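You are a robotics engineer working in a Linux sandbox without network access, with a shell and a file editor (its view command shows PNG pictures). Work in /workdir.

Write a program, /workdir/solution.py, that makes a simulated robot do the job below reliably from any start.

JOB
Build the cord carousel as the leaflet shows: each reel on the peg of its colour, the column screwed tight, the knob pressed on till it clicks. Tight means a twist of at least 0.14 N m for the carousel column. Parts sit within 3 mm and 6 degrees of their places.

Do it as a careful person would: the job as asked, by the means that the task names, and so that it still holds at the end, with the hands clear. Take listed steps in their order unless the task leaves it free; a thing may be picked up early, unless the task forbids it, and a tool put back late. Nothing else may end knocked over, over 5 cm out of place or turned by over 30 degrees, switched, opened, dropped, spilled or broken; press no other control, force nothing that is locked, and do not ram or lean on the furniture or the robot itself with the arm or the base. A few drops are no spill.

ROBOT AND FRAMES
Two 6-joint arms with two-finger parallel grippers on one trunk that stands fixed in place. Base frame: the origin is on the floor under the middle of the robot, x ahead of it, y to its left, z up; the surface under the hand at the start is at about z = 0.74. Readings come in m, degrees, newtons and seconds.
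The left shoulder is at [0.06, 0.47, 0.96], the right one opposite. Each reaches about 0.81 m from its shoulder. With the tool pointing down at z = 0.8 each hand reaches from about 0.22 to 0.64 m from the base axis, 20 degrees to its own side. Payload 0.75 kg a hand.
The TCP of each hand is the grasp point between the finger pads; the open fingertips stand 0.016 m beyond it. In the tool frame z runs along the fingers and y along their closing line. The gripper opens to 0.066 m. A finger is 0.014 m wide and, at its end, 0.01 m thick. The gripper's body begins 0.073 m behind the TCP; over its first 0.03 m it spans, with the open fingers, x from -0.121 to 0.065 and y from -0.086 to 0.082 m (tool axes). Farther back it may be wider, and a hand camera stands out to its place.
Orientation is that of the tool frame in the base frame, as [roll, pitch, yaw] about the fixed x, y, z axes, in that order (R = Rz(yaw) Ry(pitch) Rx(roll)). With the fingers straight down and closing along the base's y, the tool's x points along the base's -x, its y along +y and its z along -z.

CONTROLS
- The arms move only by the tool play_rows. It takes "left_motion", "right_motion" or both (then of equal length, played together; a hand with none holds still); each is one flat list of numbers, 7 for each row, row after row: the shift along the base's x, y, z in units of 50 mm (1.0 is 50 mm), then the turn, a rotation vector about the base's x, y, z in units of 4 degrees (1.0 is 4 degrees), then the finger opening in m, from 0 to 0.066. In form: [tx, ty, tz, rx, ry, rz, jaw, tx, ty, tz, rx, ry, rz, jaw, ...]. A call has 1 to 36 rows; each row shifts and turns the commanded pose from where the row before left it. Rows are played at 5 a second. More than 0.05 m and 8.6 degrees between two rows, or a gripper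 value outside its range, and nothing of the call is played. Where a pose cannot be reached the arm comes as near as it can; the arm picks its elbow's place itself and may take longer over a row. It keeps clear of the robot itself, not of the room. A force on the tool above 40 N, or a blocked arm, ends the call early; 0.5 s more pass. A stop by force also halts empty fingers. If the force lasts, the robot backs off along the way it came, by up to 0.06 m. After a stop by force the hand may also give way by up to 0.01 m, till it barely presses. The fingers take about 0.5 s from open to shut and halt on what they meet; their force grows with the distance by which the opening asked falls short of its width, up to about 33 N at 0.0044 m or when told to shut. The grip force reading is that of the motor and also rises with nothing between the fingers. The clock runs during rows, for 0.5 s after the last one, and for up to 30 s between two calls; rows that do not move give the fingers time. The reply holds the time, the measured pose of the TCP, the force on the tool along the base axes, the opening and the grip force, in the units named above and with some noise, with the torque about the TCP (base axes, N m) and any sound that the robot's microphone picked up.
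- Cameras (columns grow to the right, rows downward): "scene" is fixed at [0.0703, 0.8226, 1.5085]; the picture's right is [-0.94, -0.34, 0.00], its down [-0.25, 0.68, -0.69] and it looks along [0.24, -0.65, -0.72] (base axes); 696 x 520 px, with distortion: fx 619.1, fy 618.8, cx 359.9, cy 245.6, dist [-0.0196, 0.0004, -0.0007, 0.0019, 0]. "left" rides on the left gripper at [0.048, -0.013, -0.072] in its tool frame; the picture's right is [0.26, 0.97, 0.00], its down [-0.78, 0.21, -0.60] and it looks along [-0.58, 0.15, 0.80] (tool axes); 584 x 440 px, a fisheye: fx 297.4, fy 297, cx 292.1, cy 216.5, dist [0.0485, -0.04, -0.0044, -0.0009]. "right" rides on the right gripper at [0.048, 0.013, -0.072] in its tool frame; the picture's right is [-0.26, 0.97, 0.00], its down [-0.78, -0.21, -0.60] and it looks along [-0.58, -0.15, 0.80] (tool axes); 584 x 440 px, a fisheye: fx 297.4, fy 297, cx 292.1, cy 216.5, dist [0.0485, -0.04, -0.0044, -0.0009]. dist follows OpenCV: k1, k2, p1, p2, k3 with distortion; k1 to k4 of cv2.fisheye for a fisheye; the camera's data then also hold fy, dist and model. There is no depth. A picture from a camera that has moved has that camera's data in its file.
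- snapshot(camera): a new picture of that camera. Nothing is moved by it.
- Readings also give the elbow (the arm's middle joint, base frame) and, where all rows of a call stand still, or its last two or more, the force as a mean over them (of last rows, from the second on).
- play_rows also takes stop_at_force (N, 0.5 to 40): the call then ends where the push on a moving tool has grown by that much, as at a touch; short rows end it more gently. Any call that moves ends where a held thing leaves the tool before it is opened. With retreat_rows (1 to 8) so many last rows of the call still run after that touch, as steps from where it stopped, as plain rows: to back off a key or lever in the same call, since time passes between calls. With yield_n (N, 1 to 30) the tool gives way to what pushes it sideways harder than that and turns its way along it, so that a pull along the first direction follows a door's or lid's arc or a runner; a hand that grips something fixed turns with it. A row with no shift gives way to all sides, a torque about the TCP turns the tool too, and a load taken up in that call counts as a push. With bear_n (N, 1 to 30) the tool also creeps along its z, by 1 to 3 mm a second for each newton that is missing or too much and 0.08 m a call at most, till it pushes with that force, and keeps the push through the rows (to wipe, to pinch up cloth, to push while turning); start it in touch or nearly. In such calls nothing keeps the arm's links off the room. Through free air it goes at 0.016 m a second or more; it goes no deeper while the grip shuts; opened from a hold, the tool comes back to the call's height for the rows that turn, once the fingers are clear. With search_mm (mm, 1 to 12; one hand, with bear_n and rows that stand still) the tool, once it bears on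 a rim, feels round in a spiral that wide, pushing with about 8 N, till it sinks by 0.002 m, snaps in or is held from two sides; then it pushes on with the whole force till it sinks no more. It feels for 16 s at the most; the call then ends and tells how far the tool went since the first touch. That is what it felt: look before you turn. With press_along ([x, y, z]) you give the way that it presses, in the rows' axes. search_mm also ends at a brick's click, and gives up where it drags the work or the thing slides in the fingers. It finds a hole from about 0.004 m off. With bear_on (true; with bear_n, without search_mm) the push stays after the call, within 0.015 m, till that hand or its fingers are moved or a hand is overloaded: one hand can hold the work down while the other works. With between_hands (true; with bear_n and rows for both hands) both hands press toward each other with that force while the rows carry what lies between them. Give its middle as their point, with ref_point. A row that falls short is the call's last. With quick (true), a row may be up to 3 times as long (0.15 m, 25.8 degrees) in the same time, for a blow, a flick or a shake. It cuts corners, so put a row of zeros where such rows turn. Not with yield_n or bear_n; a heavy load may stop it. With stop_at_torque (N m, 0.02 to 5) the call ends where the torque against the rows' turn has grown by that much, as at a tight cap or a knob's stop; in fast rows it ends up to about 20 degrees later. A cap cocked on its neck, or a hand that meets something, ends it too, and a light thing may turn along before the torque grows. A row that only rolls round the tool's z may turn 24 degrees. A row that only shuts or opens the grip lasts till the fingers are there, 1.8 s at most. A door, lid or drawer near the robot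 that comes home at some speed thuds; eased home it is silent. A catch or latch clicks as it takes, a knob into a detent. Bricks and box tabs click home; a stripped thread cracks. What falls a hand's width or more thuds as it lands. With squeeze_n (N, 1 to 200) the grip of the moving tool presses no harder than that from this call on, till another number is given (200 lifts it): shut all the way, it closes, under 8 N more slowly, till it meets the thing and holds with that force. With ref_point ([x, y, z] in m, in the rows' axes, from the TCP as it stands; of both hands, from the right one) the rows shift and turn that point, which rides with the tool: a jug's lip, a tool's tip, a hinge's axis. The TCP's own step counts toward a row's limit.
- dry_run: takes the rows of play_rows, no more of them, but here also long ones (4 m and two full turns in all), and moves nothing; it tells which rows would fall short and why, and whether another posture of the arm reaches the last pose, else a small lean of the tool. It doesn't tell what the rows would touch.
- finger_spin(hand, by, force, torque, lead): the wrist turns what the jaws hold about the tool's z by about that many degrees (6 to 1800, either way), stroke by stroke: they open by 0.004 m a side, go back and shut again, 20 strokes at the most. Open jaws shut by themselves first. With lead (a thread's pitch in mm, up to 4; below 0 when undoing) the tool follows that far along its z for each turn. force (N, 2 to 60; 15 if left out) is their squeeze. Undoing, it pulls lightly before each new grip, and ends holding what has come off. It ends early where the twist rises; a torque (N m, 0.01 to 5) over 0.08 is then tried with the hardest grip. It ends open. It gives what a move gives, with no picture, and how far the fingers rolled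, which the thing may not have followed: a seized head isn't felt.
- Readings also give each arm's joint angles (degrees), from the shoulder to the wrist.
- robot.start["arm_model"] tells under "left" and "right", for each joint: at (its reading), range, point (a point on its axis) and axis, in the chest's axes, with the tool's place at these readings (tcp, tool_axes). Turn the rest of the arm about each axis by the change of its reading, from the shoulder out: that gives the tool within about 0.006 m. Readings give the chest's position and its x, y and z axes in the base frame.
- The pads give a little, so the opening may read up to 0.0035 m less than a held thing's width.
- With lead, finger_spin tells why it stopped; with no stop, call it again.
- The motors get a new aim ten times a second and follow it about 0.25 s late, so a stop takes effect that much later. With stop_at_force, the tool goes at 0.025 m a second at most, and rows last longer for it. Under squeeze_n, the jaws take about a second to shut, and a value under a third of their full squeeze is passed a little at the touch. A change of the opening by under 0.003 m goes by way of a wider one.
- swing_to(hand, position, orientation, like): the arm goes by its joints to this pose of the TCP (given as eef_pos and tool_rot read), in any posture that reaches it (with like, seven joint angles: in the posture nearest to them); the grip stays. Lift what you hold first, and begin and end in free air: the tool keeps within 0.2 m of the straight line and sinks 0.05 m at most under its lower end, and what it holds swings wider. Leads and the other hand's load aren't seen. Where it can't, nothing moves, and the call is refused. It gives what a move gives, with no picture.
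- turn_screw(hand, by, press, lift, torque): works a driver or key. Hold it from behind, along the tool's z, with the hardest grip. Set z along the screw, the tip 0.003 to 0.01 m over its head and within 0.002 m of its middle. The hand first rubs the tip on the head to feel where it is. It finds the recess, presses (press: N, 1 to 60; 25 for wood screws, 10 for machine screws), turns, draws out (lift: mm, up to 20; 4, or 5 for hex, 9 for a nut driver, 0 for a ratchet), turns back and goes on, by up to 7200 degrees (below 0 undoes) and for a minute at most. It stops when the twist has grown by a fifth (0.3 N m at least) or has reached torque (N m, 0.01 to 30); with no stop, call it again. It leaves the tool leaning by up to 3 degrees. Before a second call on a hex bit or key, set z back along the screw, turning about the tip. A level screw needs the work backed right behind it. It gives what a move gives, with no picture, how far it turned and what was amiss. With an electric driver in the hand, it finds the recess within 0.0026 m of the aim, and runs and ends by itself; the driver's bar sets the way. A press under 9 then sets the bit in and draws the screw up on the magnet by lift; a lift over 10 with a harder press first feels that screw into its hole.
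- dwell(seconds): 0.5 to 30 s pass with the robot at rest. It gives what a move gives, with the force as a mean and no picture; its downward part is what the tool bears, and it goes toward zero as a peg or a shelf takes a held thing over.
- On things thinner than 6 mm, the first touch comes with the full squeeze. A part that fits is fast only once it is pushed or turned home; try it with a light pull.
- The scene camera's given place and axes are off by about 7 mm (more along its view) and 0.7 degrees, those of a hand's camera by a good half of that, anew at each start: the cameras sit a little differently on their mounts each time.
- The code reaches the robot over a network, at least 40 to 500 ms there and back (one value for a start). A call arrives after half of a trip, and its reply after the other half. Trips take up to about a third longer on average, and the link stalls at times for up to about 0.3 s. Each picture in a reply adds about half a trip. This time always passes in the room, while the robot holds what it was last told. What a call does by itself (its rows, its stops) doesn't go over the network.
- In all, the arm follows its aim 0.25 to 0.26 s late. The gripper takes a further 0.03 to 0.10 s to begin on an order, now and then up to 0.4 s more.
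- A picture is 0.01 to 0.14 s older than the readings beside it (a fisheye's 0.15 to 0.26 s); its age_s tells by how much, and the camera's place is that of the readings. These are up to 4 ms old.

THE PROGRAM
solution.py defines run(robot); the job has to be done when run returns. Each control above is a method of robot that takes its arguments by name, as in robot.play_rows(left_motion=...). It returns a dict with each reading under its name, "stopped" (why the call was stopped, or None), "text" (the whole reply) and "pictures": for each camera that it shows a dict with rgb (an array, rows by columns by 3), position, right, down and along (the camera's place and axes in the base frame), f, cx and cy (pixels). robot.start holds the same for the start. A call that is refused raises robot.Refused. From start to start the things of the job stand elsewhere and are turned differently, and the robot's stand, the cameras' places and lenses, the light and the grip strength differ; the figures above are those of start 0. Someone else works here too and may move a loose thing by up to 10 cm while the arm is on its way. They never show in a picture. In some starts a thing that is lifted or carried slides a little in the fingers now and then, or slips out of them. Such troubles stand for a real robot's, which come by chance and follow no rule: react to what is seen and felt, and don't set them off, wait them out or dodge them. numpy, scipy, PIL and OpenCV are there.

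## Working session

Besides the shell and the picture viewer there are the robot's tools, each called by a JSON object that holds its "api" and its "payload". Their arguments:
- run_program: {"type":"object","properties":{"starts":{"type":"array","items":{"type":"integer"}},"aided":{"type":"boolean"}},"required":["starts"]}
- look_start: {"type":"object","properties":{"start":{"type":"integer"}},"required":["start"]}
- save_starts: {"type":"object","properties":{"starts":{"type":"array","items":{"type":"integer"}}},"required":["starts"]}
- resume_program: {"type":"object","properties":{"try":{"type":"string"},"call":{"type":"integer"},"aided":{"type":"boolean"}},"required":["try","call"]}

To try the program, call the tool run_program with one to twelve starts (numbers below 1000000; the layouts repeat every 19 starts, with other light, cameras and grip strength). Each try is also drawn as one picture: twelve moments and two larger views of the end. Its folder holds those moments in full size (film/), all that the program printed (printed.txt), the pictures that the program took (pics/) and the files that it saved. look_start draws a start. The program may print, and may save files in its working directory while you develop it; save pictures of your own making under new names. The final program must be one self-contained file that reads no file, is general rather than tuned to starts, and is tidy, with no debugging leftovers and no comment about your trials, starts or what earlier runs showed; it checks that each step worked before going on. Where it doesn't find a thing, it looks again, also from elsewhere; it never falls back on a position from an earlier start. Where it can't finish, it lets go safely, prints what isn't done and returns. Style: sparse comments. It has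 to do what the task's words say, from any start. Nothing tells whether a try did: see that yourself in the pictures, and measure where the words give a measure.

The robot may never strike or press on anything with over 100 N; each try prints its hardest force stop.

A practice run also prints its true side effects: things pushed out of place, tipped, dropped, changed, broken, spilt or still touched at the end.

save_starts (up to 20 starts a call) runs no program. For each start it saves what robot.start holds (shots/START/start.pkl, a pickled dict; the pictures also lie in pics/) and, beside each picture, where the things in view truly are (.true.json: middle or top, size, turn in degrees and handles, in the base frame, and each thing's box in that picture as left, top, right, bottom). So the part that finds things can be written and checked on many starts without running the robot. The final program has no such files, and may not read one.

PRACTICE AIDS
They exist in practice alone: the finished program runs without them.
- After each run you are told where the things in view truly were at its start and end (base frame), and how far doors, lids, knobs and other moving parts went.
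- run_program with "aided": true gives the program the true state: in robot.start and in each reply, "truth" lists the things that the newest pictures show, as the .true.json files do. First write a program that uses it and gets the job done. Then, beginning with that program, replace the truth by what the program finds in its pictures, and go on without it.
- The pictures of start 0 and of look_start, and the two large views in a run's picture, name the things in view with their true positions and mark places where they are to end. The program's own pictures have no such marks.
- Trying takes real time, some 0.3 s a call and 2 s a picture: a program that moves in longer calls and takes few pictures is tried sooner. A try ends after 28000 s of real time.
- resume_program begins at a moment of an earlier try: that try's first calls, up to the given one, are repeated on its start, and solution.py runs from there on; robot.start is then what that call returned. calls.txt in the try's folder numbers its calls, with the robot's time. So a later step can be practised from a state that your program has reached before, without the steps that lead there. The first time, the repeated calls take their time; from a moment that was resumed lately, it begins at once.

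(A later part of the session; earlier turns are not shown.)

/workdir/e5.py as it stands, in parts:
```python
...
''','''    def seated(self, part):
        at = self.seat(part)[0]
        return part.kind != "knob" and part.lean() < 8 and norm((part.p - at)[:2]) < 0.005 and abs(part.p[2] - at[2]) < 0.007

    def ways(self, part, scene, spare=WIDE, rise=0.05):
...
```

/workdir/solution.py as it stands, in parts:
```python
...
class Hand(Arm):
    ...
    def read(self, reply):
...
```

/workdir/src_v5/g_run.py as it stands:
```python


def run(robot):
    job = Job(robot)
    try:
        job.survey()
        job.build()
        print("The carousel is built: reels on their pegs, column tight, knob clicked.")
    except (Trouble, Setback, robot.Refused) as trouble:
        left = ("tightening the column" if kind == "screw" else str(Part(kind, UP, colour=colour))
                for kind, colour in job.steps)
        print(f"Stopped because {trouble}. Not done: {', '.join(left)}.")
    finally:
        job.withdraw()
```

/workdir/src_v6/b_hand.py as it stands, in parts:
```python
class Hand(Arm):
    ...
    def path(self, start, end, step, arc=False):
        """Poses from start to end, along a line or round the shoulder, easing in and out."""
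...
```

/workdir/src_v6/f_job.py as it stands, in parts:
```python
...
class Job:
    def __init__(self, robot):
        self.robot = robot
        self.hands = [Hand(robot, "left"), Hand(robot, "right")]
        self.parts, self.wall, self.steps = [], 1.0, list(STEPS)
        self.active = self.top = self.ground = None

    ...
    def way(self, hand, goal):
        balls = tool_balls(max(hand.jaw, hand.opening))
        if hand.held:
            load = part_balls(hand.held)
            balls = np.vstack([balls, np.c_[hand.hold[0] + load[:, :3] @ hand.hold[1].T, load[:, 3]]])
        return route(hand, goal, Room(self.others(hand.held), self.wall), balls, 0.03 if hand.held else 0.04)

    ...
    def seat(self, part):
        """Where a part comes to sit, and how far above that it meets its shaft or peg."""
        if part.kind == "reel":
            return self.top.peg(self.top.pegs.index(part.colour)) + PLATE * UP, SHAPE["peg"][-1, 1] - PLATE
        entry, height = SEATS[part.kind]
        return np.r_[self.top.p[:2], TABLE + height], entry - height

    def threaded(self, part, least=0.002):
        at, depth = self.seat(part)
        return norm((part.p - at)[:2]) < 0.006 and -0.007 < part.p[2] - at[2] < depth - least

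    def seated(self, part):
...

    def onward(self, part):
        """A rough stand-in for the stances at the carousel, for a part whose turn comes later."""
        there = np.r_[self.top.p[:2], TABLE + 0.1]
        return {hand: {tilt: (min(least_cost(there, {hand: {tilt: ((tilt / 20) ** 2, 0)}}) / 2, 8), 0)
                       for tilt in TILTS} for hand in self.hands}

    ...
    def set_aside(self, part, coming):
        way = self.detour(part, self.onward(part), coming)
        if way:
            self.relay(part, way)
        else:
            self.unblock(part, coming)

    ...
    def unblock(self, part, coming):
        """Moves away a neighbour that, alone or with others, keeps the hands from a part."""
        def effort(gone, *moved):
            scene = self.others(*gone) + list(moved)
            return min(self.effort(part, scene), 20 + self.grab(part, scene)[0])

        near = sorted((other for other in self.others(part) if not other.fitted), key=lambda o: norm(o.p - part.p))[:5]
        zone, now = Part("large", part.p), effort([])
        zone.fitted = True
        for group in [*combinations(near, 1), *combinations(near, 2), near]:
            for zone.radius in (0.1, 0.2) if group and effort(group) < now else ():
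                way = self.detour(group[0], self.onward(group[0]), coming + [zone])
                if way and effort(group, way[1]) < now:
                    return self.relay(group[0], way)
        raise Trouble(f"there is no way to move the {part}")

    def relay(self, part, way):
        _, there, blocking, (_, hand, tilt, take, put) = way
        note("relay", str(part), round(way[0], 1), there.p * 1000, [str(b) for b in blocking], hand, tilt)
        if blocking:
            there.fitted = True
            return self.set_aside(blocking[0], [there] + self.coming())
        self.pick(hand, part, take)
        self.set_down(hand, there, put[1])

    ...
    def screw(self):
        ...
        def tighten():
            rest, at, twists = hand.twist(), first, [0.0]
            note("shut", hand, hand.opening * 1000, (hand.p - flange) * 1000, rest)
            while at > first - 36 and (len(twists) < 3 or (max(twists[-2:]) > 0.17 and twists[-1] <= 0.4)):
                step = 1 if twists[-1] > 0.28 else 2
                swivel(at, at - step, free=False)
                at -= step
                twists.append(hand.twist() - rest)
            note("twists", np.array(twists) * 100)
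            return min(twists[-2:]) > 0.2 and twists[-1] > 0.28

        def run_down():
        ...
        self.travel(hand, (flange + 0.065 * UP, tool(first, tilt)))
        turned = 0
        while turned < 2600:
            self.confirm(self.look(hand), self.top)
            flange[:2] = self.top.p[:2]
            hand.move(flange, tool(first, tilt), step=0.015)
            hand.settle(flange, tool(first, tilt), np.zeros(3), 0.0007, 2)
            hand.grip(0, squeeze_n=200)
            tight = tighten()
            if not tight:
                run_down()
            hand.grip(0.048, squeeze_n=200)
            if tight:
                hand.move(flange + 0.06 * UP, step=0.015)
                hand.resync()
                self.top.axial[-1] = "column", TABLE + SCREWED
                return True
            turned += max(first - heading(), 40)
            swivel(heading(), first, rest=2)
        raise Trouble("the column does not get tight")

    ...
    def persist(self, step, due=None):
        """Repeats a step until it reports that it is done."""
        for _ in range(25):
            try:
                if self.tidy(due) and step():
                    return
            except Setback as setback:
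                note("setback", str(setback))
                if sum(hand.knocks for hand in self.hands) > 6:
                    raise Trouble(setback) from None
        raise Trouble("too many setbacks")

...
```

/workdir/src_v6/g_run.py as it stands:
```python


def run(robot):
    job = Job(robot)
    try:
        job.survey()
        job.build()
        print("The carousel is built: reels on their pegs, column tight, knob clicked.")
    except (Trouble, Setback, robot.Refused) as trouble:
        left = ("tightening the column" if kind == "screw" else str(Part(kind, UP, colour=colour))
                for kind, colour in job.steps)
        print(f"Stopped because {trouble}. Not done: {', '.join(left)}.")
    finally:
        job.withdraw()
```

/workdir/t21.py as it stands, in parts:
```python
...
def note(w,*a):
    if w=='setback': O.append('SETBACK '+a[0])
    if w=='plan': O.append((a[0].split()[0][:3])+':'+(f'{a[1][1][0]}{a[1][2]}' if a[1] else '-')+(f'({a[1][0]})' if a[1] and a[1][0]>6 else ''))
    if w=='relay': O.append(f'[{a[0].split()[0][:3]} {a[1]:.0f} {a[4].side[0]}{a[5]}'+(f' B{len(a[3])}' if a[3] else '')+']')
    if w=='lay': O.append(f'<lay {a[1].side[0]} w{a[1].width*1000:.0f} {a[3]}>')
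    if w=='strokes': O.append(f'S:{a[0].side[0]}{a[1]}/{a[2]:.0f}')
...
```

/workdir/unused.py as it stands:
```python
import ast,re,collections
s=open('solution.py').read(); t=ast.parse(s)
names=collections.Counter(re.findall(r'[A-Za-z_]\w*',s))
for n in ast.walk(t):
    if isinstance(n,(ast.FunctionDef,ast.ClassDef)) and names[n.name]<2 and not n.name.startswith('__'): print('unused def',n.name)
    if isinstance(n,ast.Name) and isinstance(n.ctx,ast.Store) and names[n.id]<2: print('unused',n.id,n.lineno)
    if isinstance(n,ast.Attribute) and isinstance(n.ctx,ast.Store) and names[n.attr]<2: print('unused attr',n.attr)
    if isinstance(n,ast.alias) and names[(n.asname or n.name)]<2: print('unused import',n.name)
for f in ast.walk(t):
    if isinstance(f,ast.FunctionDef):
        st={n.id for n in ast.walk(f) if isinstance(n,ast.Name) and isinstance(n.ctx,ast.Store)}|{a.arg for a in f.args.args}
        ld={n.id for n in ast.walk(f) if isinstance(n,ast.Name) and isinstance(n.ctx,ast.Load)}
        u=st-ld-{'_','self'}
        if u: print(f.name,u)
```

View /workdir/v/ev.png

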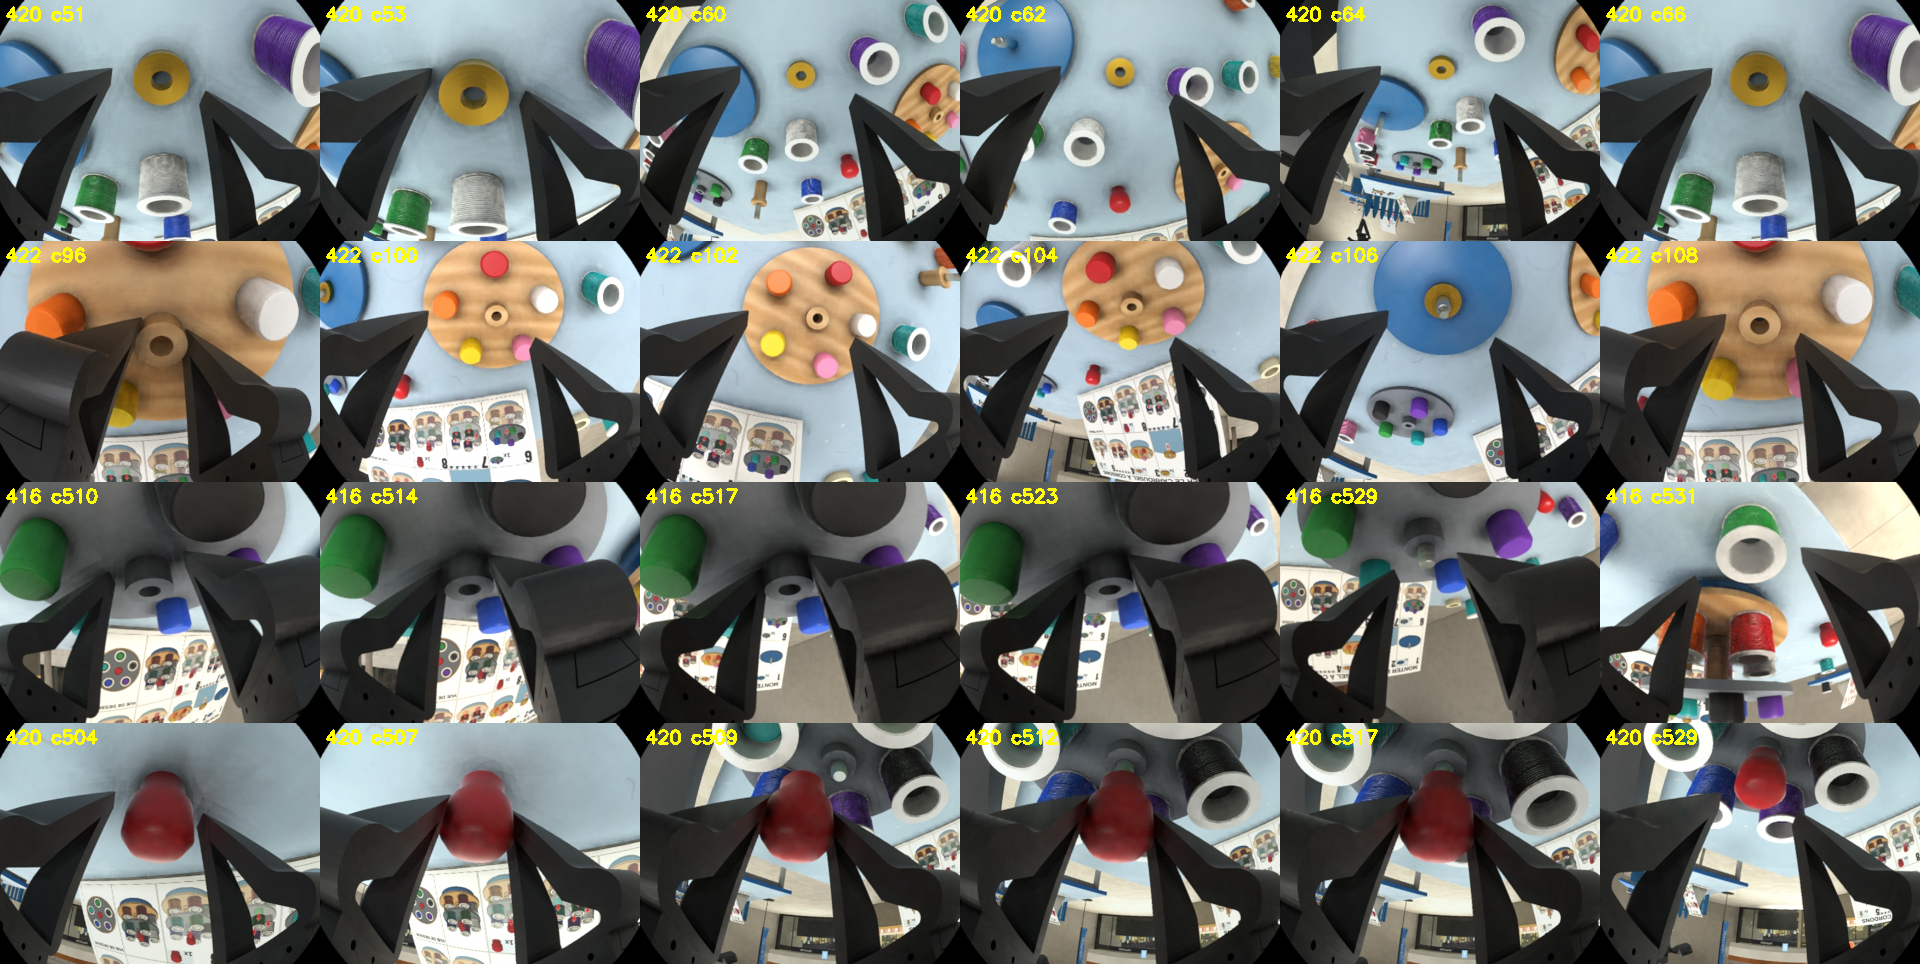

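```bash
cd /workdir && python - <<'E'
import re
p='src/f_job.py'; s=open(p).read()
def sub(a,b,n=1):
    global s
    assert s.count(a)>=1,a
    if n==1: assert s.count(a)==1,(a,s.count(a))
    s=s.replace(a,b)
sub("def onward(self, part):","def onward(self):")
sub("self.onward(part)","self.onward()",0)
sub("self.onward(group[0])","self.onward()")
sub("_, there, blocking, (_, hand, tilt, take, put) = way","_, there, blocking, (_, hand, _, take, put) = way")
sub("[str(b) for b in blocking], hand, tilt)","[str(b) for b in blocking], hand, way[3][2])")
sub("""        at, depth = self.seat(part)

        def sink(z):""","""        at = self.seat(part)[0]

        def sink(z):""")
sub("self.active = self.top = self.ground = None","self.active = self.top = self.ground = self.tightness = None")
sub("            return min(twists[-2:]) > 0.2 and twists[-1] > 0.28\n","            return twists[-1] if min(twists[-2:]) > 0.2 and twists[-1] > 0.28 else None\n")
sub("""            tight = tighten()
            if not tight:""","""            self.tightness = tighten()
            if not self.tightness:""")
sub("            if tight:\n","            if self.tightness:\n")
sub("""                note("setback", str(setback))
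""","""                note("setback", str(setback))
                print(f"Setback: {setback}.")
""")
open(p,'w').write(s)
p='src/g_run.py'; s=open(p).read()
sub('print("The carousel is built: reels on their pegs, column tight, knob clicked.")','print(f"The carousel is built: reels on their pegs, column tight at {job.tightness:.2f} N m, knob clicked.")')
open(p,'w').write(s)
E
python build.py; python unused.py; awk 'length>120' solution.py | wc -l; diff final_042.py solution.py; cp solution.py final_043.py
```

```text
1819 lines
unused def run
0
1119c1119
<         self.active = self.top = self.ground = None
---
>         self.active = self.top = self.ground = self.tightness = None
1361c1361
<     def onward(self, part):
---
>     def onward(self):
1371c1371
<         way = self.detour(part, self.onward(part), coming)
---
>         way = self.detour(part, self.onward(), coming)
1397c1397
<                 way = self.detour(group[0], self.onward(group[0]), coming + [zone])
---
>                 way = self.detour(group[0], self.onward(), coming + [zone])
1403c1403
<         _, there, blocking, (_, hand, tilt, take, put) = way
---
>         _, there, blocking, (_, hand, _, take, put) = way
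1413c1413
<         way = self.detour(part, self.onward(part), coming)
---
>         way = self.detour(part, self.onward(), coming)
1416c1416
<             other = self.detour(part, self.onward(part), coming)
---
>             other = self.detour(part, self.onward(), coming)
1470c1470
<             way = self.cramped(part.p) and self.detour(part, self.onward(part), coming)
---
>             way = self.cramped(part.p) and self.detour(part, self.onward(), coming)
1559c1559
<         at, depth = self.seat(part)
---
>         at = self.seat(part)[0]
1714c1714
<             return min(twists[-2:]) > 0.2 and twists[-1] > 0.28
---
>             return twists[-1] if min(twists[-2:]) > 0.2 and twists[-1] > 0.28 else None
1736,1737c1736,1737
<             tight = tighten()
<             if not tight:
---
>             self.tightness = tighten()
>             if not self.tightness:
1740c1740
<             if tight:
---
>             if self.tightness:
1772a1773
>                 print(f"Setback: {setback}.")
1812c1813
<         print("The carousel is built: reels on their pegs, column tight, knob clicked.")
---
>         print(f"The carousel is built: reels on their pegs, column tight at {job.tightness:.2f} N m, knob clicked.")
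```

{"api": "run_program", "payload": {"starts": [424,425,426,427,428,429,430,431,432,433,434,435]}}

```text
start 424: the program ran to its end; ended at 1278 s after 553 calls; force stops 0; side effects: none; picture: runs/043_start424/film.png
truly, at the start (base frame, m): carousel foot middle [0.41, 0.05, 0.775], turned -90.0 degrees; thrust ring middle [0.636, 0.139, 0.745], turned 32.0 degrees; large turntable middle [0.569, 0.371, 0.757], turned -174.0 degrees; satin cord reel middle [0.391, -0.111, 0.763], turned -145.0 degrees; satin cord reel middle [0.403, 0.221, 0.763], turned -127.0 degrees; satin cord reel middle [0.289, 0.342, 0.763], turned 19.0 degrees; satin cord reel middle [0.379, -0.264, 0.763], turned 39.0 degrees; satin cord reel middle [0.263, 0.01, 0.763], turned -153.0 degrees; small turntable middle [0.571, -0.193, 0.757], turned -51.0 degrees; satin cord reel middle [0.312, 0.185, 0.763], turned 28.0 degrees; satin cord reel middle [0.402, 0.379, 0.763], turned -19.0 degrees; satin cord reel middle [0.261, -0.259, 0.763], turned 51.0 degrees; satin cord reel middle [0.303, 0.439, 0.763], turned -59.0 degrees; satin cord reel middle [0.37, -0.363, 0.763], turned 95.0 degrees; carousel column middle [0.547, 0.041, 0.787], turned -153.0 degrees; carousel knob middle [0.491, 0.202, 0.761], turned -138.0 degrees
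truly, at the end (base frame, m): carousel foot middle [0.41, 0.05, 0.775], turned -90.0 degrees; large turntable middle [0.41, 0.05, 0.789], turned 150.0 degrees; satin cord reel middle [0.352, 0.025, 0.803], turned -9.0 degrees; satin cord reel middle [0.417, -0.012, 0.803], turned 71.0 degrees; satin cord reel middle [0.472, 0.037, 0.803], turned -156.0 degrees; small turntable middle [0.41, 0.05, 0.87], turned -14.0 degrees; satin cord reel middle [0.394, -0.011, 0.884], turned -11.0 degrees; satin cord reel middle [0.464, 0.016, 0.884], turned -24.0 degrees; satin cord reel middle [0.458, 0.09, 0.884], turned 144.0 degrees; satin cord reel middle [0.386, 0.108, 0.884], turned -96.0 degrees; satin cord reel middle [0.347, 0.045, 0.884], turned -150.0 degrees; carousel knob middle [0.41, 0.05, 0.899], turned 163.0 degrees
The carousel is built: reels on their pegs, column tight at 0.49 N m, knob clicked.

start 425: the program ran to its end; ended at 1233 s after 522 calls; force stops 0; side effects: none; picture: runs/043_start425/film.png
truly, at the start (base frame, m): carousel foot middle [0.409, 0.158, 0.775], turned -93.0 degrees; thrust ring middle [0.588, 0.033, 0.745], turned -164.0 degrees; large turntable middle [0.532, 0.38, 0.757], turned -12.0 degrees; satin cord reel middle [0.343, -0.245, 0.763], turned 61.0 degrees; satin cord reel middle [0.262, 0.253, 0.763], turned -8.0 degrees; satin cord reel middle [0.433, 0.57, 0.763], turned -132.0 degrees; satin cord reel middle [0.327, -0.108, 0.763], turned 59.0 degrees; satin cord reel middle [0.341, 0.297, 0.763], turned 53.0 degrees; small turntable middle [0.54, -0.179, 0.757], turned 97.0 degrees; satin cord reel middle [0.374, 0.012, 0.763], turned -86.0 degrees; satin cord reel middle [0.342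, 0.526, 0.763], turned -146.0 degrees; satin cord reel middle [0.276, -0.017, 0.763], turned 130.0 degrees; satin cord reel middle [0.259, 0.41, 0.763], turned 166.0 degrees; satin cord reel middle [0.236, 0.072, 0.763], turned -147.0 degrees; carousel column middle [0.525, -0.011, 0.787], turned 76.0 degrees; carousel knob middle [0.618, 0.099, 0.761], turned -151.0 degrees
truly, at the end (base frame, m): carousel foot middle [0.409, 0.158, 0.775], turned -93.0 degrees; large turntable middle [0.409, 0.158, 0.789], turned -41.0 degrees; satin cord reel middle [0.367, 0.11, 0.803], turned 145.0 degrees; satin cord reel middle [0.47, 0.172, 0.803], turned 155.0 degrees; satin cord reel middle [0.415, 0.221, 0.803], turned 88.0 degrees; satin cord reel middle [0.35, 0.182, 0.803], turned 40.0 degrees; small turntable middle [0.409, 0.157, 0.87], turned -174.0 degrees; satin cord reel middle [0.403, 0.22, 0.884], turned 16.0 degrees; satin cord reel middle [0.348, 0.171, 0.884], turned 120.0 degrees; satin cord reel middle [0.378, 0.104, 0.884], turned 147.0 degrees; satin cord reel middle [0.451, 0.111, 0.884], turned 141.0 degrees; satin cord reel middle [0.467, 0.183, 0.884], turned -176.0 degrees; carousel knob middle [0.409, 0.158, 0.899], turned -158.0 degrees
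Setback: the orange reel is not where it should be.
The carousel is built: reels on their pegs, column tight at 0.45 N m, knob clicked.

start 426: the program ran to its end; ended at 1078 s after 521 calls; force stops 0; side effects: none; picture: runs/043_start426/film.png
truly, at the start (base frame, m): carousel foot middle [0.36, 0.052, 0.775], turned -88.0 degrees; thrust ring middle [0.541, 0.108, 0.745], turned -114.0 degrees; large turntable middle [0.52, 0.264, 0.757], turned 84.0 degrees; satin cord reel middle [0.243, -0.169, 0.763], turned -147.0 degrees; satin cord reel middle [0.233, 0.131, 0.763], turned -170.0 degrees; satin cord reel middle [0.236, 0.376, 0.763], turned -166.0 degrees; satin cord reel middle [0.248, -0.265, 0.763], turned -9.0 degrees; satin cord reel middle [0.351, 0.259, 0.763], turned 68.0 degrees; small turntable middle [0.536, -0.217, 0.757], turned -80.0 degrees; satin cord reel middle [0.302, -0.075, 0.763], turned -85.0 degrees; satin cord reel middle [0.329, 0.44, 0.763], turned -69.0 degrees; satin cord reel middle [0.374, -0.152, 0.763], turned 11.0 degrees; satin cord reel middle [0.266, 0.234, 0.763], turned 46.0 degrees; satin cord reel middle [0.363, -0.363, 0.763], turned -98.0 degrees; carousel column middle [0.62, 0.002, 0.787], turned 85.0 degrees; carousel knob middle [0.559, 0.039, 0.761], turned -8.0 degrees
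truly, at the end (base frame, m): carousel foot middle [0.36, 0.052, 0.775], turned -88.0 degrees; large turntable middle [0.36, 0.052, 0.789], turned 55.0 degrees; small turntable middle [0.36, 0.052, 0.87], turned -48.0 degrees; satin cord reel middle [0.313, 0.01, 0.884], turned -69.0 degrees; satin cord reel middle [0.386, -0.004, 0.884], turned -154.0 degrees; satin cord reel middle [0.422, 0.06, 0.884], turned -13.0 degrees; satin cord reel middle [0.372, 0.114, 0.884], turned 28.0 degrees; satin cord reel middle [0.305, 0.084, 0.884], turned -99.0 degrees; carousel knob middle [0.36, 0.052, 0.899], turned -22.0 degrees
The carousel is built: reels on their pegs, column tight at 0.40 N m, knob clicked.

start 427: the program ran to its end; ended at 1145 s after 592 calls; force stops 0; side effects: none; picture: runs/043_start427/film.png
truly, at the start (base frame, m): carousel foot middle [0.46, 0.05, 0.775], turned -90.0 degrees; thrust ring middle [0.331, 0.041, 0.745], turned -164.0 degrees; large turntable middle [0.627, 0.254, 0.757], turned 8.0 degrees; satin cord reel middle [0.431, -0.375, 0.763], turned -92.0 degrees; satin cord reel middle [0.322, 0.238, 0.763], turned -41.0 degrees; satin cord reel middle [0.408, 0.321, 0.763], turned -156.0 degrees; satin cord reel middle [0.358, -0.177, 0.763], turned 148.0 degrees; satin cord reel middle [0.45, 0.216, 0.763], turned 71.0 degrees; small turntable middle [0.619, -0.294, 0.757], turned -151.0 degrees; satin cord reel middle [0.358, -0.094, 0.763], turned -32.0 degrees; satin cord reel middle [0.519, 0.459, 0.763], turned 99.0 degrees; satin cord reel middle [0.451, -0.101, 0.763], turned -29.0 degrees; satin cord reel middle [0.387, 0.415, 0.763], turned -51.0 degrees; satin cord reel middle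 [0.36, -0.294, 0.763], turned -67.0 degrees; carousel column middle [0.59, -0.059, 0.787], turned 94.0 degrees; carousel knob middle [0.616, 0.063, 0.761], turned 128.0 degrees
truly, at the end (base frame, m): carousel foot middle [0.46, 0.05, 0.775], turned -90.0 degrees; large turntable middle [0.46, 0.05, 0.789], turned -12.0 degrees; satin cord reel middle [0.447, -0.012, 0.803], turned -55.0 degrees; satin cord reel middle [0.514, 0.019, 0.803], turned -9.0 degrees; satin cord reel middle [0.506, 0.092, 0.803], turned -172.0 degrees; satin cord reel middle [0.434, 0.108, 0.803], turned 102.0 degrees; satin cord reel middle [0.397, 0.044, 0.803], turned 42.0 degrees; small turntable middle [0.46, 0.05, 0.87], turned -127.0 degrees; satin cord reel middle [0.41, 0.088, 0.884], turned 19.0 degrees; satin cord reel middle [0.409, 0.014, 0.884], turned 50.0 degrees; satin cord reel middle [0.479, -0.01, 0.884], turned 1.0 degrees; satin cord reel middle [0.523, 0.05, 0.884], turned -22.0 degrees; satin cord reel middle [0.481, 0.109, 0.884], turned -75.0 degrees; carousel knob middle [0.46, 0.05, 0.899], turned 59.0 degrees
Setback: the small turntable slipped out of the fingers.
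The carousel is built: reels on their pegs, column tight at 0.41 N m, knob clicked.

start 428: the program ran to its end; ended at 1096 s after 510 calls; force stops 0; side effects: none; picture: runs/043_start428/film.png
truly, at the start (base frame, m): carousel foot middle [0.36, 0.05, 0.775], turned -90.0 degrees; thrust ring middle [0.489, -0.027, 0.745], turned -8.0 degrees; large turntable middle [0.475, 0.348, 0.757], turned 89.0 degrees; satin cord reel middle [0.334, -0.342, 0.763], turned 71.0 degrees; satin cord reel middle [0.341, 0.181, 0.763], turned 172.0 degrees; satin cord reel middle [0.276, 0.427, 0.763], turned -88.0 degrees; satin cord reel middle [0.239, -0.367, 0.763], turned -140.0 degrees; satin cord reel middle [0.235, 0.137, 0.763], turned -72.0 degrees; small turntable middle [0.526, -0.173, 0.757], turned 89.0 degrees; satin cord reel middle [0.564, 0.069, 0.763], turned 3.0 degrees; satin cord reel middle [0.446, 0.183, 0.763], turned 20.0 degrees; satin cord reel middle [0.355, -0.183, 0.763], turned -22.0 degrees; satin cord reel middle [0.305, 0.266, 0.763], turned 38.0 degrees; satin cord reel middle [0.259, -0.201, 0.763], turned -28.0 degrees; carousel column middle [0.489, 0.092, 0.787], turned 133.0 degrees; carousel knob middle [0.275, -0.082, 0.761], turned -76.0 degrees
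truly, at the end (base frame, m): carousel foot middle [0.36, 0.05, 0.775], turned -90.0 degrees; large turntable middle [0.36, 0.05, 0.789], turned 51.0 degrees; satin cord reel middle [0.412, 0.084, 0.803], turned 171.0 degrees; satin cord reel middle [0.344, 0.11, 0.803], turned -128.0 degrees; satin cord reel middle [0.298, 0.053, 0.803], turned 148.0 degrees; small turntable middle [0.36, 0.05, 0.87], turned 120.0 degrees; satin cord reel middle [0.414, 0.081, 0.884], turned -4.0 degrees; satin cord reel middle [0.346, 0.111, 0.884], turned -40.0 degrees; satin cord reel middle [0.298, 0.056, 0.884], turned 0.0 degrees; satin cord reel middle [0.334, -0.008, 0.884], turned 16.0 degrees; satin cord reel middle [0.407, 0.008, 0.884], turned -101.0 degrees; carousel column middle [0.36, 0.05, 0.844], turned 119.0 degrees; carousel knob middle [0.36, 0.05, 0.899], turned -112.0 degrees
The carousel is built: reels on their pegs, column tight at 0.42 N m, knob clicked.

start 429: the program ran to its end; ended at 1071 s after 511 calls; force stops 0; side effects: none; picture: runs/043_start429/film.png
truly, at the start (base frame, m): carousel foot middle [0.352, 0.158, 0.775], turned -89.0 degrees; thrust ring middle [0.477, 0.188, 0.745], turned 167.0 degrees; large turntable middle [0.585, 0.427, 0.757], turned 10.0 degrees; satin cord reel middle [0.267, -0.144, 0.763], turned -98.0 degrees; satin cord reel middle [0.604, 0.113, 0.763], turned 45.0 degrees; satin cord reel middle [0.285, 0.544, 0.763], turned -137.0 degrees; satin cord reel middle [0.359, -0.155, 0.763], turned 11.0 degrees; satin cord reel middle [0.369, 0.419, 0.763], turned 79.0 degrees; small turntable middle [0.511, -0.156, 0.757], turned 177.0 degrees; satin cord reel middle [0.259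, -0.006, 0.763], turned -94.0 degrees; satin cord reel middle [0.383, 0.299, 0.763], turned -161.0 degrees; satin cord reel middle [0.436, 0.012, 0.763], turned 18.0 degrees; satin cord reel middle [0.293, 0.294, 0.763], turned 25.0 degrees; satin cord reel middle [0.3, -0.239, 0.763], turned 15.0 degrees; carousel column middle [0.52, 0.05, 0.787], turned 6.0 degrees; carousel knob middle [0.341, 0.003, 0.761], turned 73.0 degrees
truly, at the end (base frame, m): large turntable middle [0.352, 0.158, 0.789], turned -35.0 degrees; satin cord reel middle [0.315, 0.107, 0.803], turned -128.0 degrees; satin cord reel middle [0.389, 0.108, 0.803], turned 42.0 degrees; satin cord reel middle [0.292, 0.177, 0.803], turned 0.0 degrees; small turntable middle [0.352, 0.159, 0.87], turned -176.0 degrees; satin cord reel middle [0.347, 0.222, 0.884], turned -67.0 degrees; satin cord reel middle [0.29, 0.174, 0.884], turned 104.0 degrees; satin cord reel middle [0.319, 0.106, 0.884], turned 20.0 degrees; satin cord reel middle [0.392, 0.111, 0.884], turned 99.0 degrees; satin cord reel middle [0.41, 0.183, 0.884], turned 53.0 degrees; carousel knob middle [0.352, 0.158, 0.899], turned 121.0 degrees
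The carousel is built: reels on their pegs, column tight at 0.45 N m, knob clicked.

start 430: the program ran to its end; ended at 1117 s after 499 calls; force stops 0; side effects: none; picture: runs/043_start430/film.png
truly, at the start (base frame, m): carousel foot middle [0.396, 0.136, 0.775], turned -97.0 degrees; thrust ring middle [0.533, 0.073, 0.745], turned -52.0 degrees; large turntable middle [0.548, 0.369, 0.757], turned -1.0 degrees; satin cord reel middle [0.24, 0.197, 0.763], turned 118.0 degrees; satin cord reel middle [0.26, 0.288, 0.763], turned -62.0 degrees; satin cord reel middle [0.264, 0.467, 0.763], turned -168.0 degrees; satin cord reel middle [0.514, -0.226, 0.763], turned -33.0 degrees; satin cord reel middle [0.4, 0.543, 0.763], turned -109.0 degrees; small turntable middle [0.414, -0.075, 0.757], turned -96.0 degrees; satin cord reel middle [0.371, 0.326, 0.763], turned 56.0 degrees; satin cord reel middle [0.366, 0.455, 0.763], turned -65.0 degrees; satin cord reel middle [0.37, -0.279, 0.763], turned -128.0 degrees; satin cord reel middle [0.261, 0.385, 0.763], turned 27.0 degrees; satin cord reel middle [0.253, -0.001, 0.763], turned 139.0 degrees; carousel column middle [0.613, 0.151, 0.787], turned 25.0 degrees; carousel knob middle [0.543, 0.2, 0.761], turned -106.0 degrees
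truly, at the end (base frame, m): carousel foot middle [0.397, 0.136, 0.775], turned -97.0 degrees; large turntable middle [0.397, 0.136, 0.789], turned -37.0 degrees; satin cord reel middle [0.457, 0.155, 0.803], turned 129.0 degrees; satin cord reel middle [0.397, 0.198, 0.803], turned 41.0 degrees; satin cord reel middle [0.338, 0.156, 0.803], turned 155.0 degrees; small turntable middle [0.397, 0.136, 0.87], turned -83.0 degrees; satin cord reel middle [0.335, 0.129, 0.884], turned 29.0 degrees; satin cord reel middle [0.385, 0.075, 0.884], turned -112.0 degrees; satin cord reel middle [0.451, 0.106, 0.884], turned -32.0 degrees; satin cord reel middle [0.443, 0.179, 0.884], turned 12.0 degrees; satin cord reel middle [0.371, 0.194, 0.884], turned 129.0 degrees; carousel knob middle [0.397, 0.136, 0.899], turned 167.0 degrees
The carousel is built: reels on their pegs, column tight at 0.44 N m, knob clicked.

start 431: the program ran to its end; ended at 994 s after 501 calls; force stops 0; side effects: none; picture: runs/043_start431/film.png
truly, at the start (base frame, m): carousel foot middle [0.378, -0.025, 0.775], turned -98.0 degrees; thrust ring middle [0.562, 0.032, 0.745], turned -63.0 degrees; large turntable middle [0.591, 0.21, 0.757], turned -5.0 degrees; satin cord reel middle [0.587, -0.099, 0.763], turned 67.0 degrees; satin cord reel middle [0.311, 0.168, 0.763], turned -35.0 degrees; satin cord reel middle [0.512, 0.39, 0.763], turned -17.0 degrees; satin cord reel middle [0.39, -0.398, 0.763], turned 16.0 degrees; satin cord reel middle [0.423, 0.205, 0.763], turned 10.0 degrees; small turntable middle [0.556, -0.349, 0.757], turned 176.0 degrees; satin cord reel middle [0.311, -0.165, 0.763], turned 36.0 degrees; satin cord reel middle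 [0.373, 0.306, 0.763], turned -36.0 degrees; satin cord reel middle [0.409, -0.286, 0.763], turned -10.0 degrees; satin cord reel middle [0.428, 0.433, 0.763], turned 43.0 degrees; satin cord reel middle [0.295, -0.344, 0.763], turned -131.0 degrees; carousel column middle [0.39, -0.152, 0.787], turned -175.0 degrees; carousel knob middle [0.412, 0.126, 0.761], turned 15.0 degrees
truly, at the end (base frame, m): carousel foot middle [0.378, -0.025, 0.775], turned -98.0 degrees; large turntable middle [0.378, -0.025, 0.789], turned -32.0 degrees; satin cord reel middle [0.344, -0.079, 0.803], turned 85.0 degrees; satin cord reel middle [0.418, -0.073, 0.803], turned 18.0 degrees; satin cord reel middle [0.436, -0.002, 0.803], turned -60.0 degrees; satin cord reel middle [0.374, 0.037, 0.803], turned 51.0 degrees; satin cord reel middle [0.317, -0.009, 0.803], turned -43.0 degrees; small turntable middle [0.378, -0.025, 0.87], turned -140.0 degrees; satin cord reel middle [0.337, 0.022, 0.884], turned 24.0 degrees; satin cord reel middle [0.32, -0.049, 0.884], turned -69.0 degrees; satin cord reel middle [0.382, -0.088, 0.884], turned -8.0 degrees; satin cord reel middle [0.438, -0.04, 0.884], turned 46.0 degrees; satin cord reel middle [0.41, 0.028, 0.884], turned 148.0 degrees; carousel knob middle [0.378, -0.025, 0.899], turned 86.0 degrees
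Setback: the white reel is not where it should be.
The carousel is built: reels on their pegs, column tight at 0.50 N m, knob clicked.

start 432: the program ran to its end; ended at 1045 s after 557 calls; force stops 0; side effects: none; picture: runs/043_start432/film.png
truly, at the start (base frame, m): carousel foot middle [0.46, 0.15, 0.775], turned -90.0 degrees; thrust ring middle [0.451, 0.427, 0.745], turned 49.0 degrees; large turntable middle [0.65, 0.421, 0.757], turned 91.0 degrees; satin cord reel middle [0.339, 0.069, 0.763], turned -178.0 degrees; satin cord reel middle [0.356, 0.316, 0.763], turned 79.0 degrees; satin cord reel middle [0.387, 0.516, 0.763], turned -171.0 degrees; satin cord reel middle [0.466, -0.256, 0.763], turned 155.0 degrees; satin cord reel middle [0.454, 0.322, 0.763], turned -171.0 degrees; small turntable middle [0.612, -0.069, 0.757], turned 95.0 degrees; satin cord reel middle [0.35, -0.055, 0.763], turned -171.0 degrees; satin cord reel middle [0.47, 0.565, 0.763], turned -119.0 degrees; satin cord reel middle [0.462, -0.06, 0.763], turned 88.0 degrees; satin cord reel middle [0.364, 0.403, 0.763], turned -170.0 degrees; satin cord reel middle [0.452, -0.172, 0.763], turned 145.0 degrees; carousel column middle [0.6, 0.152, 0.787], turned -141.0 degrees; carousel knob middle [0.572, 0.245, 0.761], turned -6.0 degrees
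truly, at the end (base frame, m): carousel foot middle [0.457, 0.15, 0.775], turned -92.0 degrees; large turntable middle [0.458, 0.15, 0.789], turned 56.0 degrees; satin cord reel middle [0.507, 0.188, 0.803], turned 61.0 degrees; satin cord reel middle [0.437, 0.209, 0.803], turned 142.0 degrees; satin cord reel middle [0.395, 0.148, 0.803], turned 129.0 degrees; small turntable middle [0.457, 0.15, 0.87], turned 114.0 degrees; satin cord reel middle [0.515, 0.175, 0.884], turned -141.0 degrees; satin cord reel middle [0.451, 0.212, 0.884], turned -166.0 degrees; satin cord reel middle [0.396, 0.163, 0.884], turned 131.0 degrees; satin cord reel middle [0.426, 0.095, 0.884], turned 157.0 degrees; satin cord reel middle [0.499, 0.102, 0.884], turned 147.0 degrees; carousel knob middle [0.457, 0.15, 0.899], turned -135.0 degrees
The carousel is built: reels on their pegs, column tight at 0.43 N m, knob clicked.

start 433: the program ran to its end; ended at 1210 s after 536 calls; force stops 0; side effects: none; picture: runs/043_start433/film.png
truly, at the start (base frame, m): carousel foot middle [0.41, 0.15, 0.775], turned -90.0 degrees; thrust ring middle [0.524, 0.104, 0.745], turned -94.0 degrees; large turntable middle [0.503, 0.377, 0.757], turned -92.0 degrees; satin cord reel middle [0.292, -0.092, 0.763], turned -151.0 degrees; satin cord reel middle [0.336, 0.292, 0.763], turned -164.0 degrees; satin cord reel middle [0.294, 0.54, 0.763], turned -173.0 degrees; satin cord reel middle [0.375, -0.146, 0.763], turned 174.0 degrees; satin cord reel middle [0.287, 0.154, 0.763], turned -160.0 degrees; small turntable middle [0.562, -0.152, 0.757], turned -3.0 degrees; satin cord reel middle [0.409, 0.019, 0.763], turned -3.0 degrees; satin cord reel middle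 [0.41, 0.563, 0.763], turned -169.0 degrees; satin cord reel middle [0.485, 0.008, 0.763], turned -8.0 degrees; satin cord reel middle [0.331, 0.437, 0.763], turned -37.0 degrees; satin cord reel middle [0.29, 0.002, 0.763], turned -176.0 degrees; carousel column middle [0.539, 0.212, 0.787], turned 180.0 degrees; carousel knob middle [0.599, 0.068, 0.761], turned 5.0 degrees
truly, at the end (base frame, m): carousel foot middle [0.41, 0.15, 0.775], turned -90.0 degrees; large turntable middle [0.41, 0.15, 0.789], turned -123.0 degrees; satin cord reel middle [0.358, 0.184, 0.803], turned -129.0 degrees; satin cord reel middle [0.361, 0.11, 0.803], turned 177.0 degrees; satin cord reel middle [0.427, 0.21, 0.803], turned -140.0 degrees; small turntable middle [0.41, 0.15, 0.87], turned 74.0 degrees; satin cord reel middle [0.47, 0.132, 0.884], turned 15.0 degrees; satin cord reel middle [0.446, 0.201, 0.884], turned 140.0 degrees; satin cord reel middle [0.371, 0.2, 0.884], turned -10.0 degrees; satin cord reel middle [0.351, 0.128, 0.884], turned -81.0 degrees; satin cord reel middle [0.411, 0.087, 0.884], turned 164.0 degrees; carousel knob middle [0.41, 0.15, 0.899], turned 13.0 degrees
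The carousel is built: reels on their pegs, column tight at 0.47 N m, knob clicked.

start 434: the program ran to its end; ended at 1137 s after 568 calls; force stops 0; side effects: none; picture: runs/043_start434/film.png
truly, at the start (base frame, m): carousel foot middle [0.373, -0.004, 0.775], turned 179.0 degrees; thrust ring middle [0.353, 0.186, 0.745], turned 94.0 degrees; large turntable middle [0.522, 0.241, 0.757], turned 88.0 degrees; satin cord reel middle [0.334, -0.15, 0.763], turned -85.0 degrees; satin cord reel middle [0.271, 0.148, 0.763], turned -75.0 degrees; satin cord reel middle [0.22, 0.374, 0.763], turned 23.0 degrees; satin cord reel middle [0.259, -0.418, 0.763], turned -124.0 degrees; satin cord reel middle [0.325, 0.42, 0.763], turned -11.0 degrees; small turntable middle [0.581, -0.272, 0.757], turned 93.0 degrees; satin cord reel middle [0.265, -0.137, 0.763], turned -85.0 degrees; satin cord reel middle [0.361, 0.315, 0.763], turned 131.0 degrees; satin cord reel middle [0.317, -0.308, 0.763], turned -130.0 degrees; satin cord reel middle [0.283, 0.247, 0.763], turned -92.0 degrees; satin cord reel middle [0.414, -0.347, 0.763], turned -25.0 degrees; carousel column middle [0.247, -0.029, 0.787], turned -150.0 degrees; carousel knob middle [0.515, -0.077, 0.761], turned 10.0 degrees
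truly, at the end (base frame, m): carousel foot middle [0.373, -0.004, 0.775], turned 179.0 degrees; large turntable middle [0.373, -0.004, 0.789], turned 57.0 degrees; satin cord reel middle [0.425, -0.038, 0.803], turned -83.0 degrees; satin cord reel middle [0.35, 0.055, 0.803], turned 32.0 degrees; satin cord reel middle [0.357, -0.064, 0.803], turned 29.0 degrees; small turntable middle [0.372, -0.004, 0.87], turned 127.0 degrees; satin cord reel middle [0.422, 0.034, 0.884], turned 10.0 degrees; satin cord reel middle [0.352, 0.055, 0.884], turned 105.0 degrees; satin cord reel middle [0.31, -0.006, 0.884], turned -101.0 degrees; satin cord reel middle [0.354, -0.065, 0.884], turned -50.0 degrees; satin cord reel middle [0.424, -0.04, 0.884], turned 6.0 degrees; carousel column middle [0.373, -0.004, 0.844], turned -150.0 degrees; carousel knob middle [0.373, -0.004, 0.899], turned -46.0 degrees
Setback: something near the red reel has been moved.
Setback: the white reel is not where it should be.
Setback: the small turntable slipped out of the fingers.
The carousel is built: reels on their pegs, column tight at 0.52 N m, knob clicked.

start 435: the program ran to its end; ended at 1259 s after 669 calls; force stops 0; side effects: none; picture: runs/043_start435/film.png
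truly, at the start (base frame, m): carousel foot middle [0.492, 0.017, 0.775], turned -95.0 degrees; thrust ring middle [0.624, 0.042, 0.745], turned -154.0 degrees; large turntable middle [0.578, 0.241, 0.757], turned -72.0 degrees; satin cord reel middle [0.356, -0.161, 0.763], turned -74.0 degrees; satin cord reel middle [0.348, 0.168, 0.763], turned 88.0 degrees; satin cord reel middle [0.406, 0.357, 0.763], turned 71.0 degrees; satin cord reel middle [0.496, -0.284, 0.763], turned 35.0 degrees; satin cord reel middle [0.365, 0.457, 0.763], turned -107.0 degrees; small turntable middle [0.644, -0.188, 0.757], turned 1.0 degrees; satin cord reel middle [0.356, -0.036, 0.763], turned 133.0 degrees; satin cord reel middle [0.542, 0.449, 0.763], turned 123.0 degrees; satin cord reel middle [0.436, -0.173, 0.763], turned 21.0 degrees; satin cord reel middle [0.367, 0.277, 0.763], turned 32.0 degrees; satin cord reel middle [0.409, -0.253, 0.763], turned -9.0 degrees; carousel column middle [0.326, 0.102, 0.787], turned -159.0 degrees; carousel knob middle [0.412, 0.199, 0.761], turned 29.0 degrees
truly, at the end (base frame, m): carousel foot middle [0.492, 0.017, 0.775], turned -95.0 degrees; large turntable middle [0.492, 0.017, 0.789], turned -97.0 degrees; satin cord reel middle [0.43, 0.025, 0.803], turned -74.0 degrees; satin cord reel middle [0.465, -0.04, 0.803], turned 128.0 degrees; satin cord reel middle [0.538, -0.026, 0.803], turned 23.0 degrees; satin cord reel middle [0.548, 0.047, 0.803], turned 85.0 degrees; small turntable middle [0.491, 0.017, 0.87], turned 3.0 degrees; satin cord reel middle [0.494, -0.047, 0.884], turned 127.0 degrees; satin cord reel middle [0.552, 0.001, 0.884], turned 132.0 degrees; satin cord reel middle [0.525, 0.07, 0.884],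 turned 11.0 degrees; satin cord reel middle [0.451, 0.066, 0.884], turned 20.0 degrees; satin cord reel middle [0.432, -0.006, 0.884], turned 0.0 degrees; carousel knob middle [0.492, 0.017, 0.899], turned 56.0 degrees
Setback: the blue reel is not where it should be.
The carousel is built: reels on their pegs, column tight at 0.42 N m, knob clicked.
```

```bash
cd /workdir && python - <<'E'
import glob,cv2,numpy as np,os,re
top,low=[],[]
for d in sorted(glob.glob('runs/043*')):
    L=[l.split() for l in open(d+'/calls.txt')]
    s=''.join({'play_rows':'.','snapshot':'S','swing_to':'w'}.get(l[3],'?') for l in L)
    f=sorted(glob.glob(d+'/pics/*.png'),key=lambda s:int(os.path.basename(s).split('_')[0]))[3:]
    m=re.search(r'S\.{9,}S\.{9,}S',s); k=s[:m.start()].count('S')
    print(d[-3:],[i+1 for i,c in enumerate(s) if c=='w'],'screw from',m.start()+1)
    for lst,p in((low,f[k]),(top,f[-1])):
        im=cv2.resize(cv2.imread(p),(320,241)); cv2.putText(im,d[-3:],(5,20),0,0.6,(0,255,255),2); lst.append(im)
cv2.imwrite('v/end043.png',np.vstack([np.hstack(l[k:k+6]) for l in (low,top) for k in (0,6)]))
E
```

```text
424 [1, 2, 86, 355, 377, 548] screw from 264
425 [1, 2, 368, 518] screw from 247
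426 [1, 2, 337, 354, 517] screw from 242
427 [1, 2, 86, 372, 395, 405, 587] screw from 248
428 [1, 2, 339, 358, 506] screw from 246
429 [1, 2, 315, 333, 356, 507] screw from 224
430 [1, 2, 335, 350, 495] screw from 247
431 [1, 2, 323, 340, 497] screw from 237
432 [1, 2, 354, 552] screw from 236
433 [1, 2, 332, 350, 531, 532] screw from 244
434 [1, 2, 369, 383, 393, 564] screw from 272
435 [1, 2, 460, 485, 665] screw from 266
```

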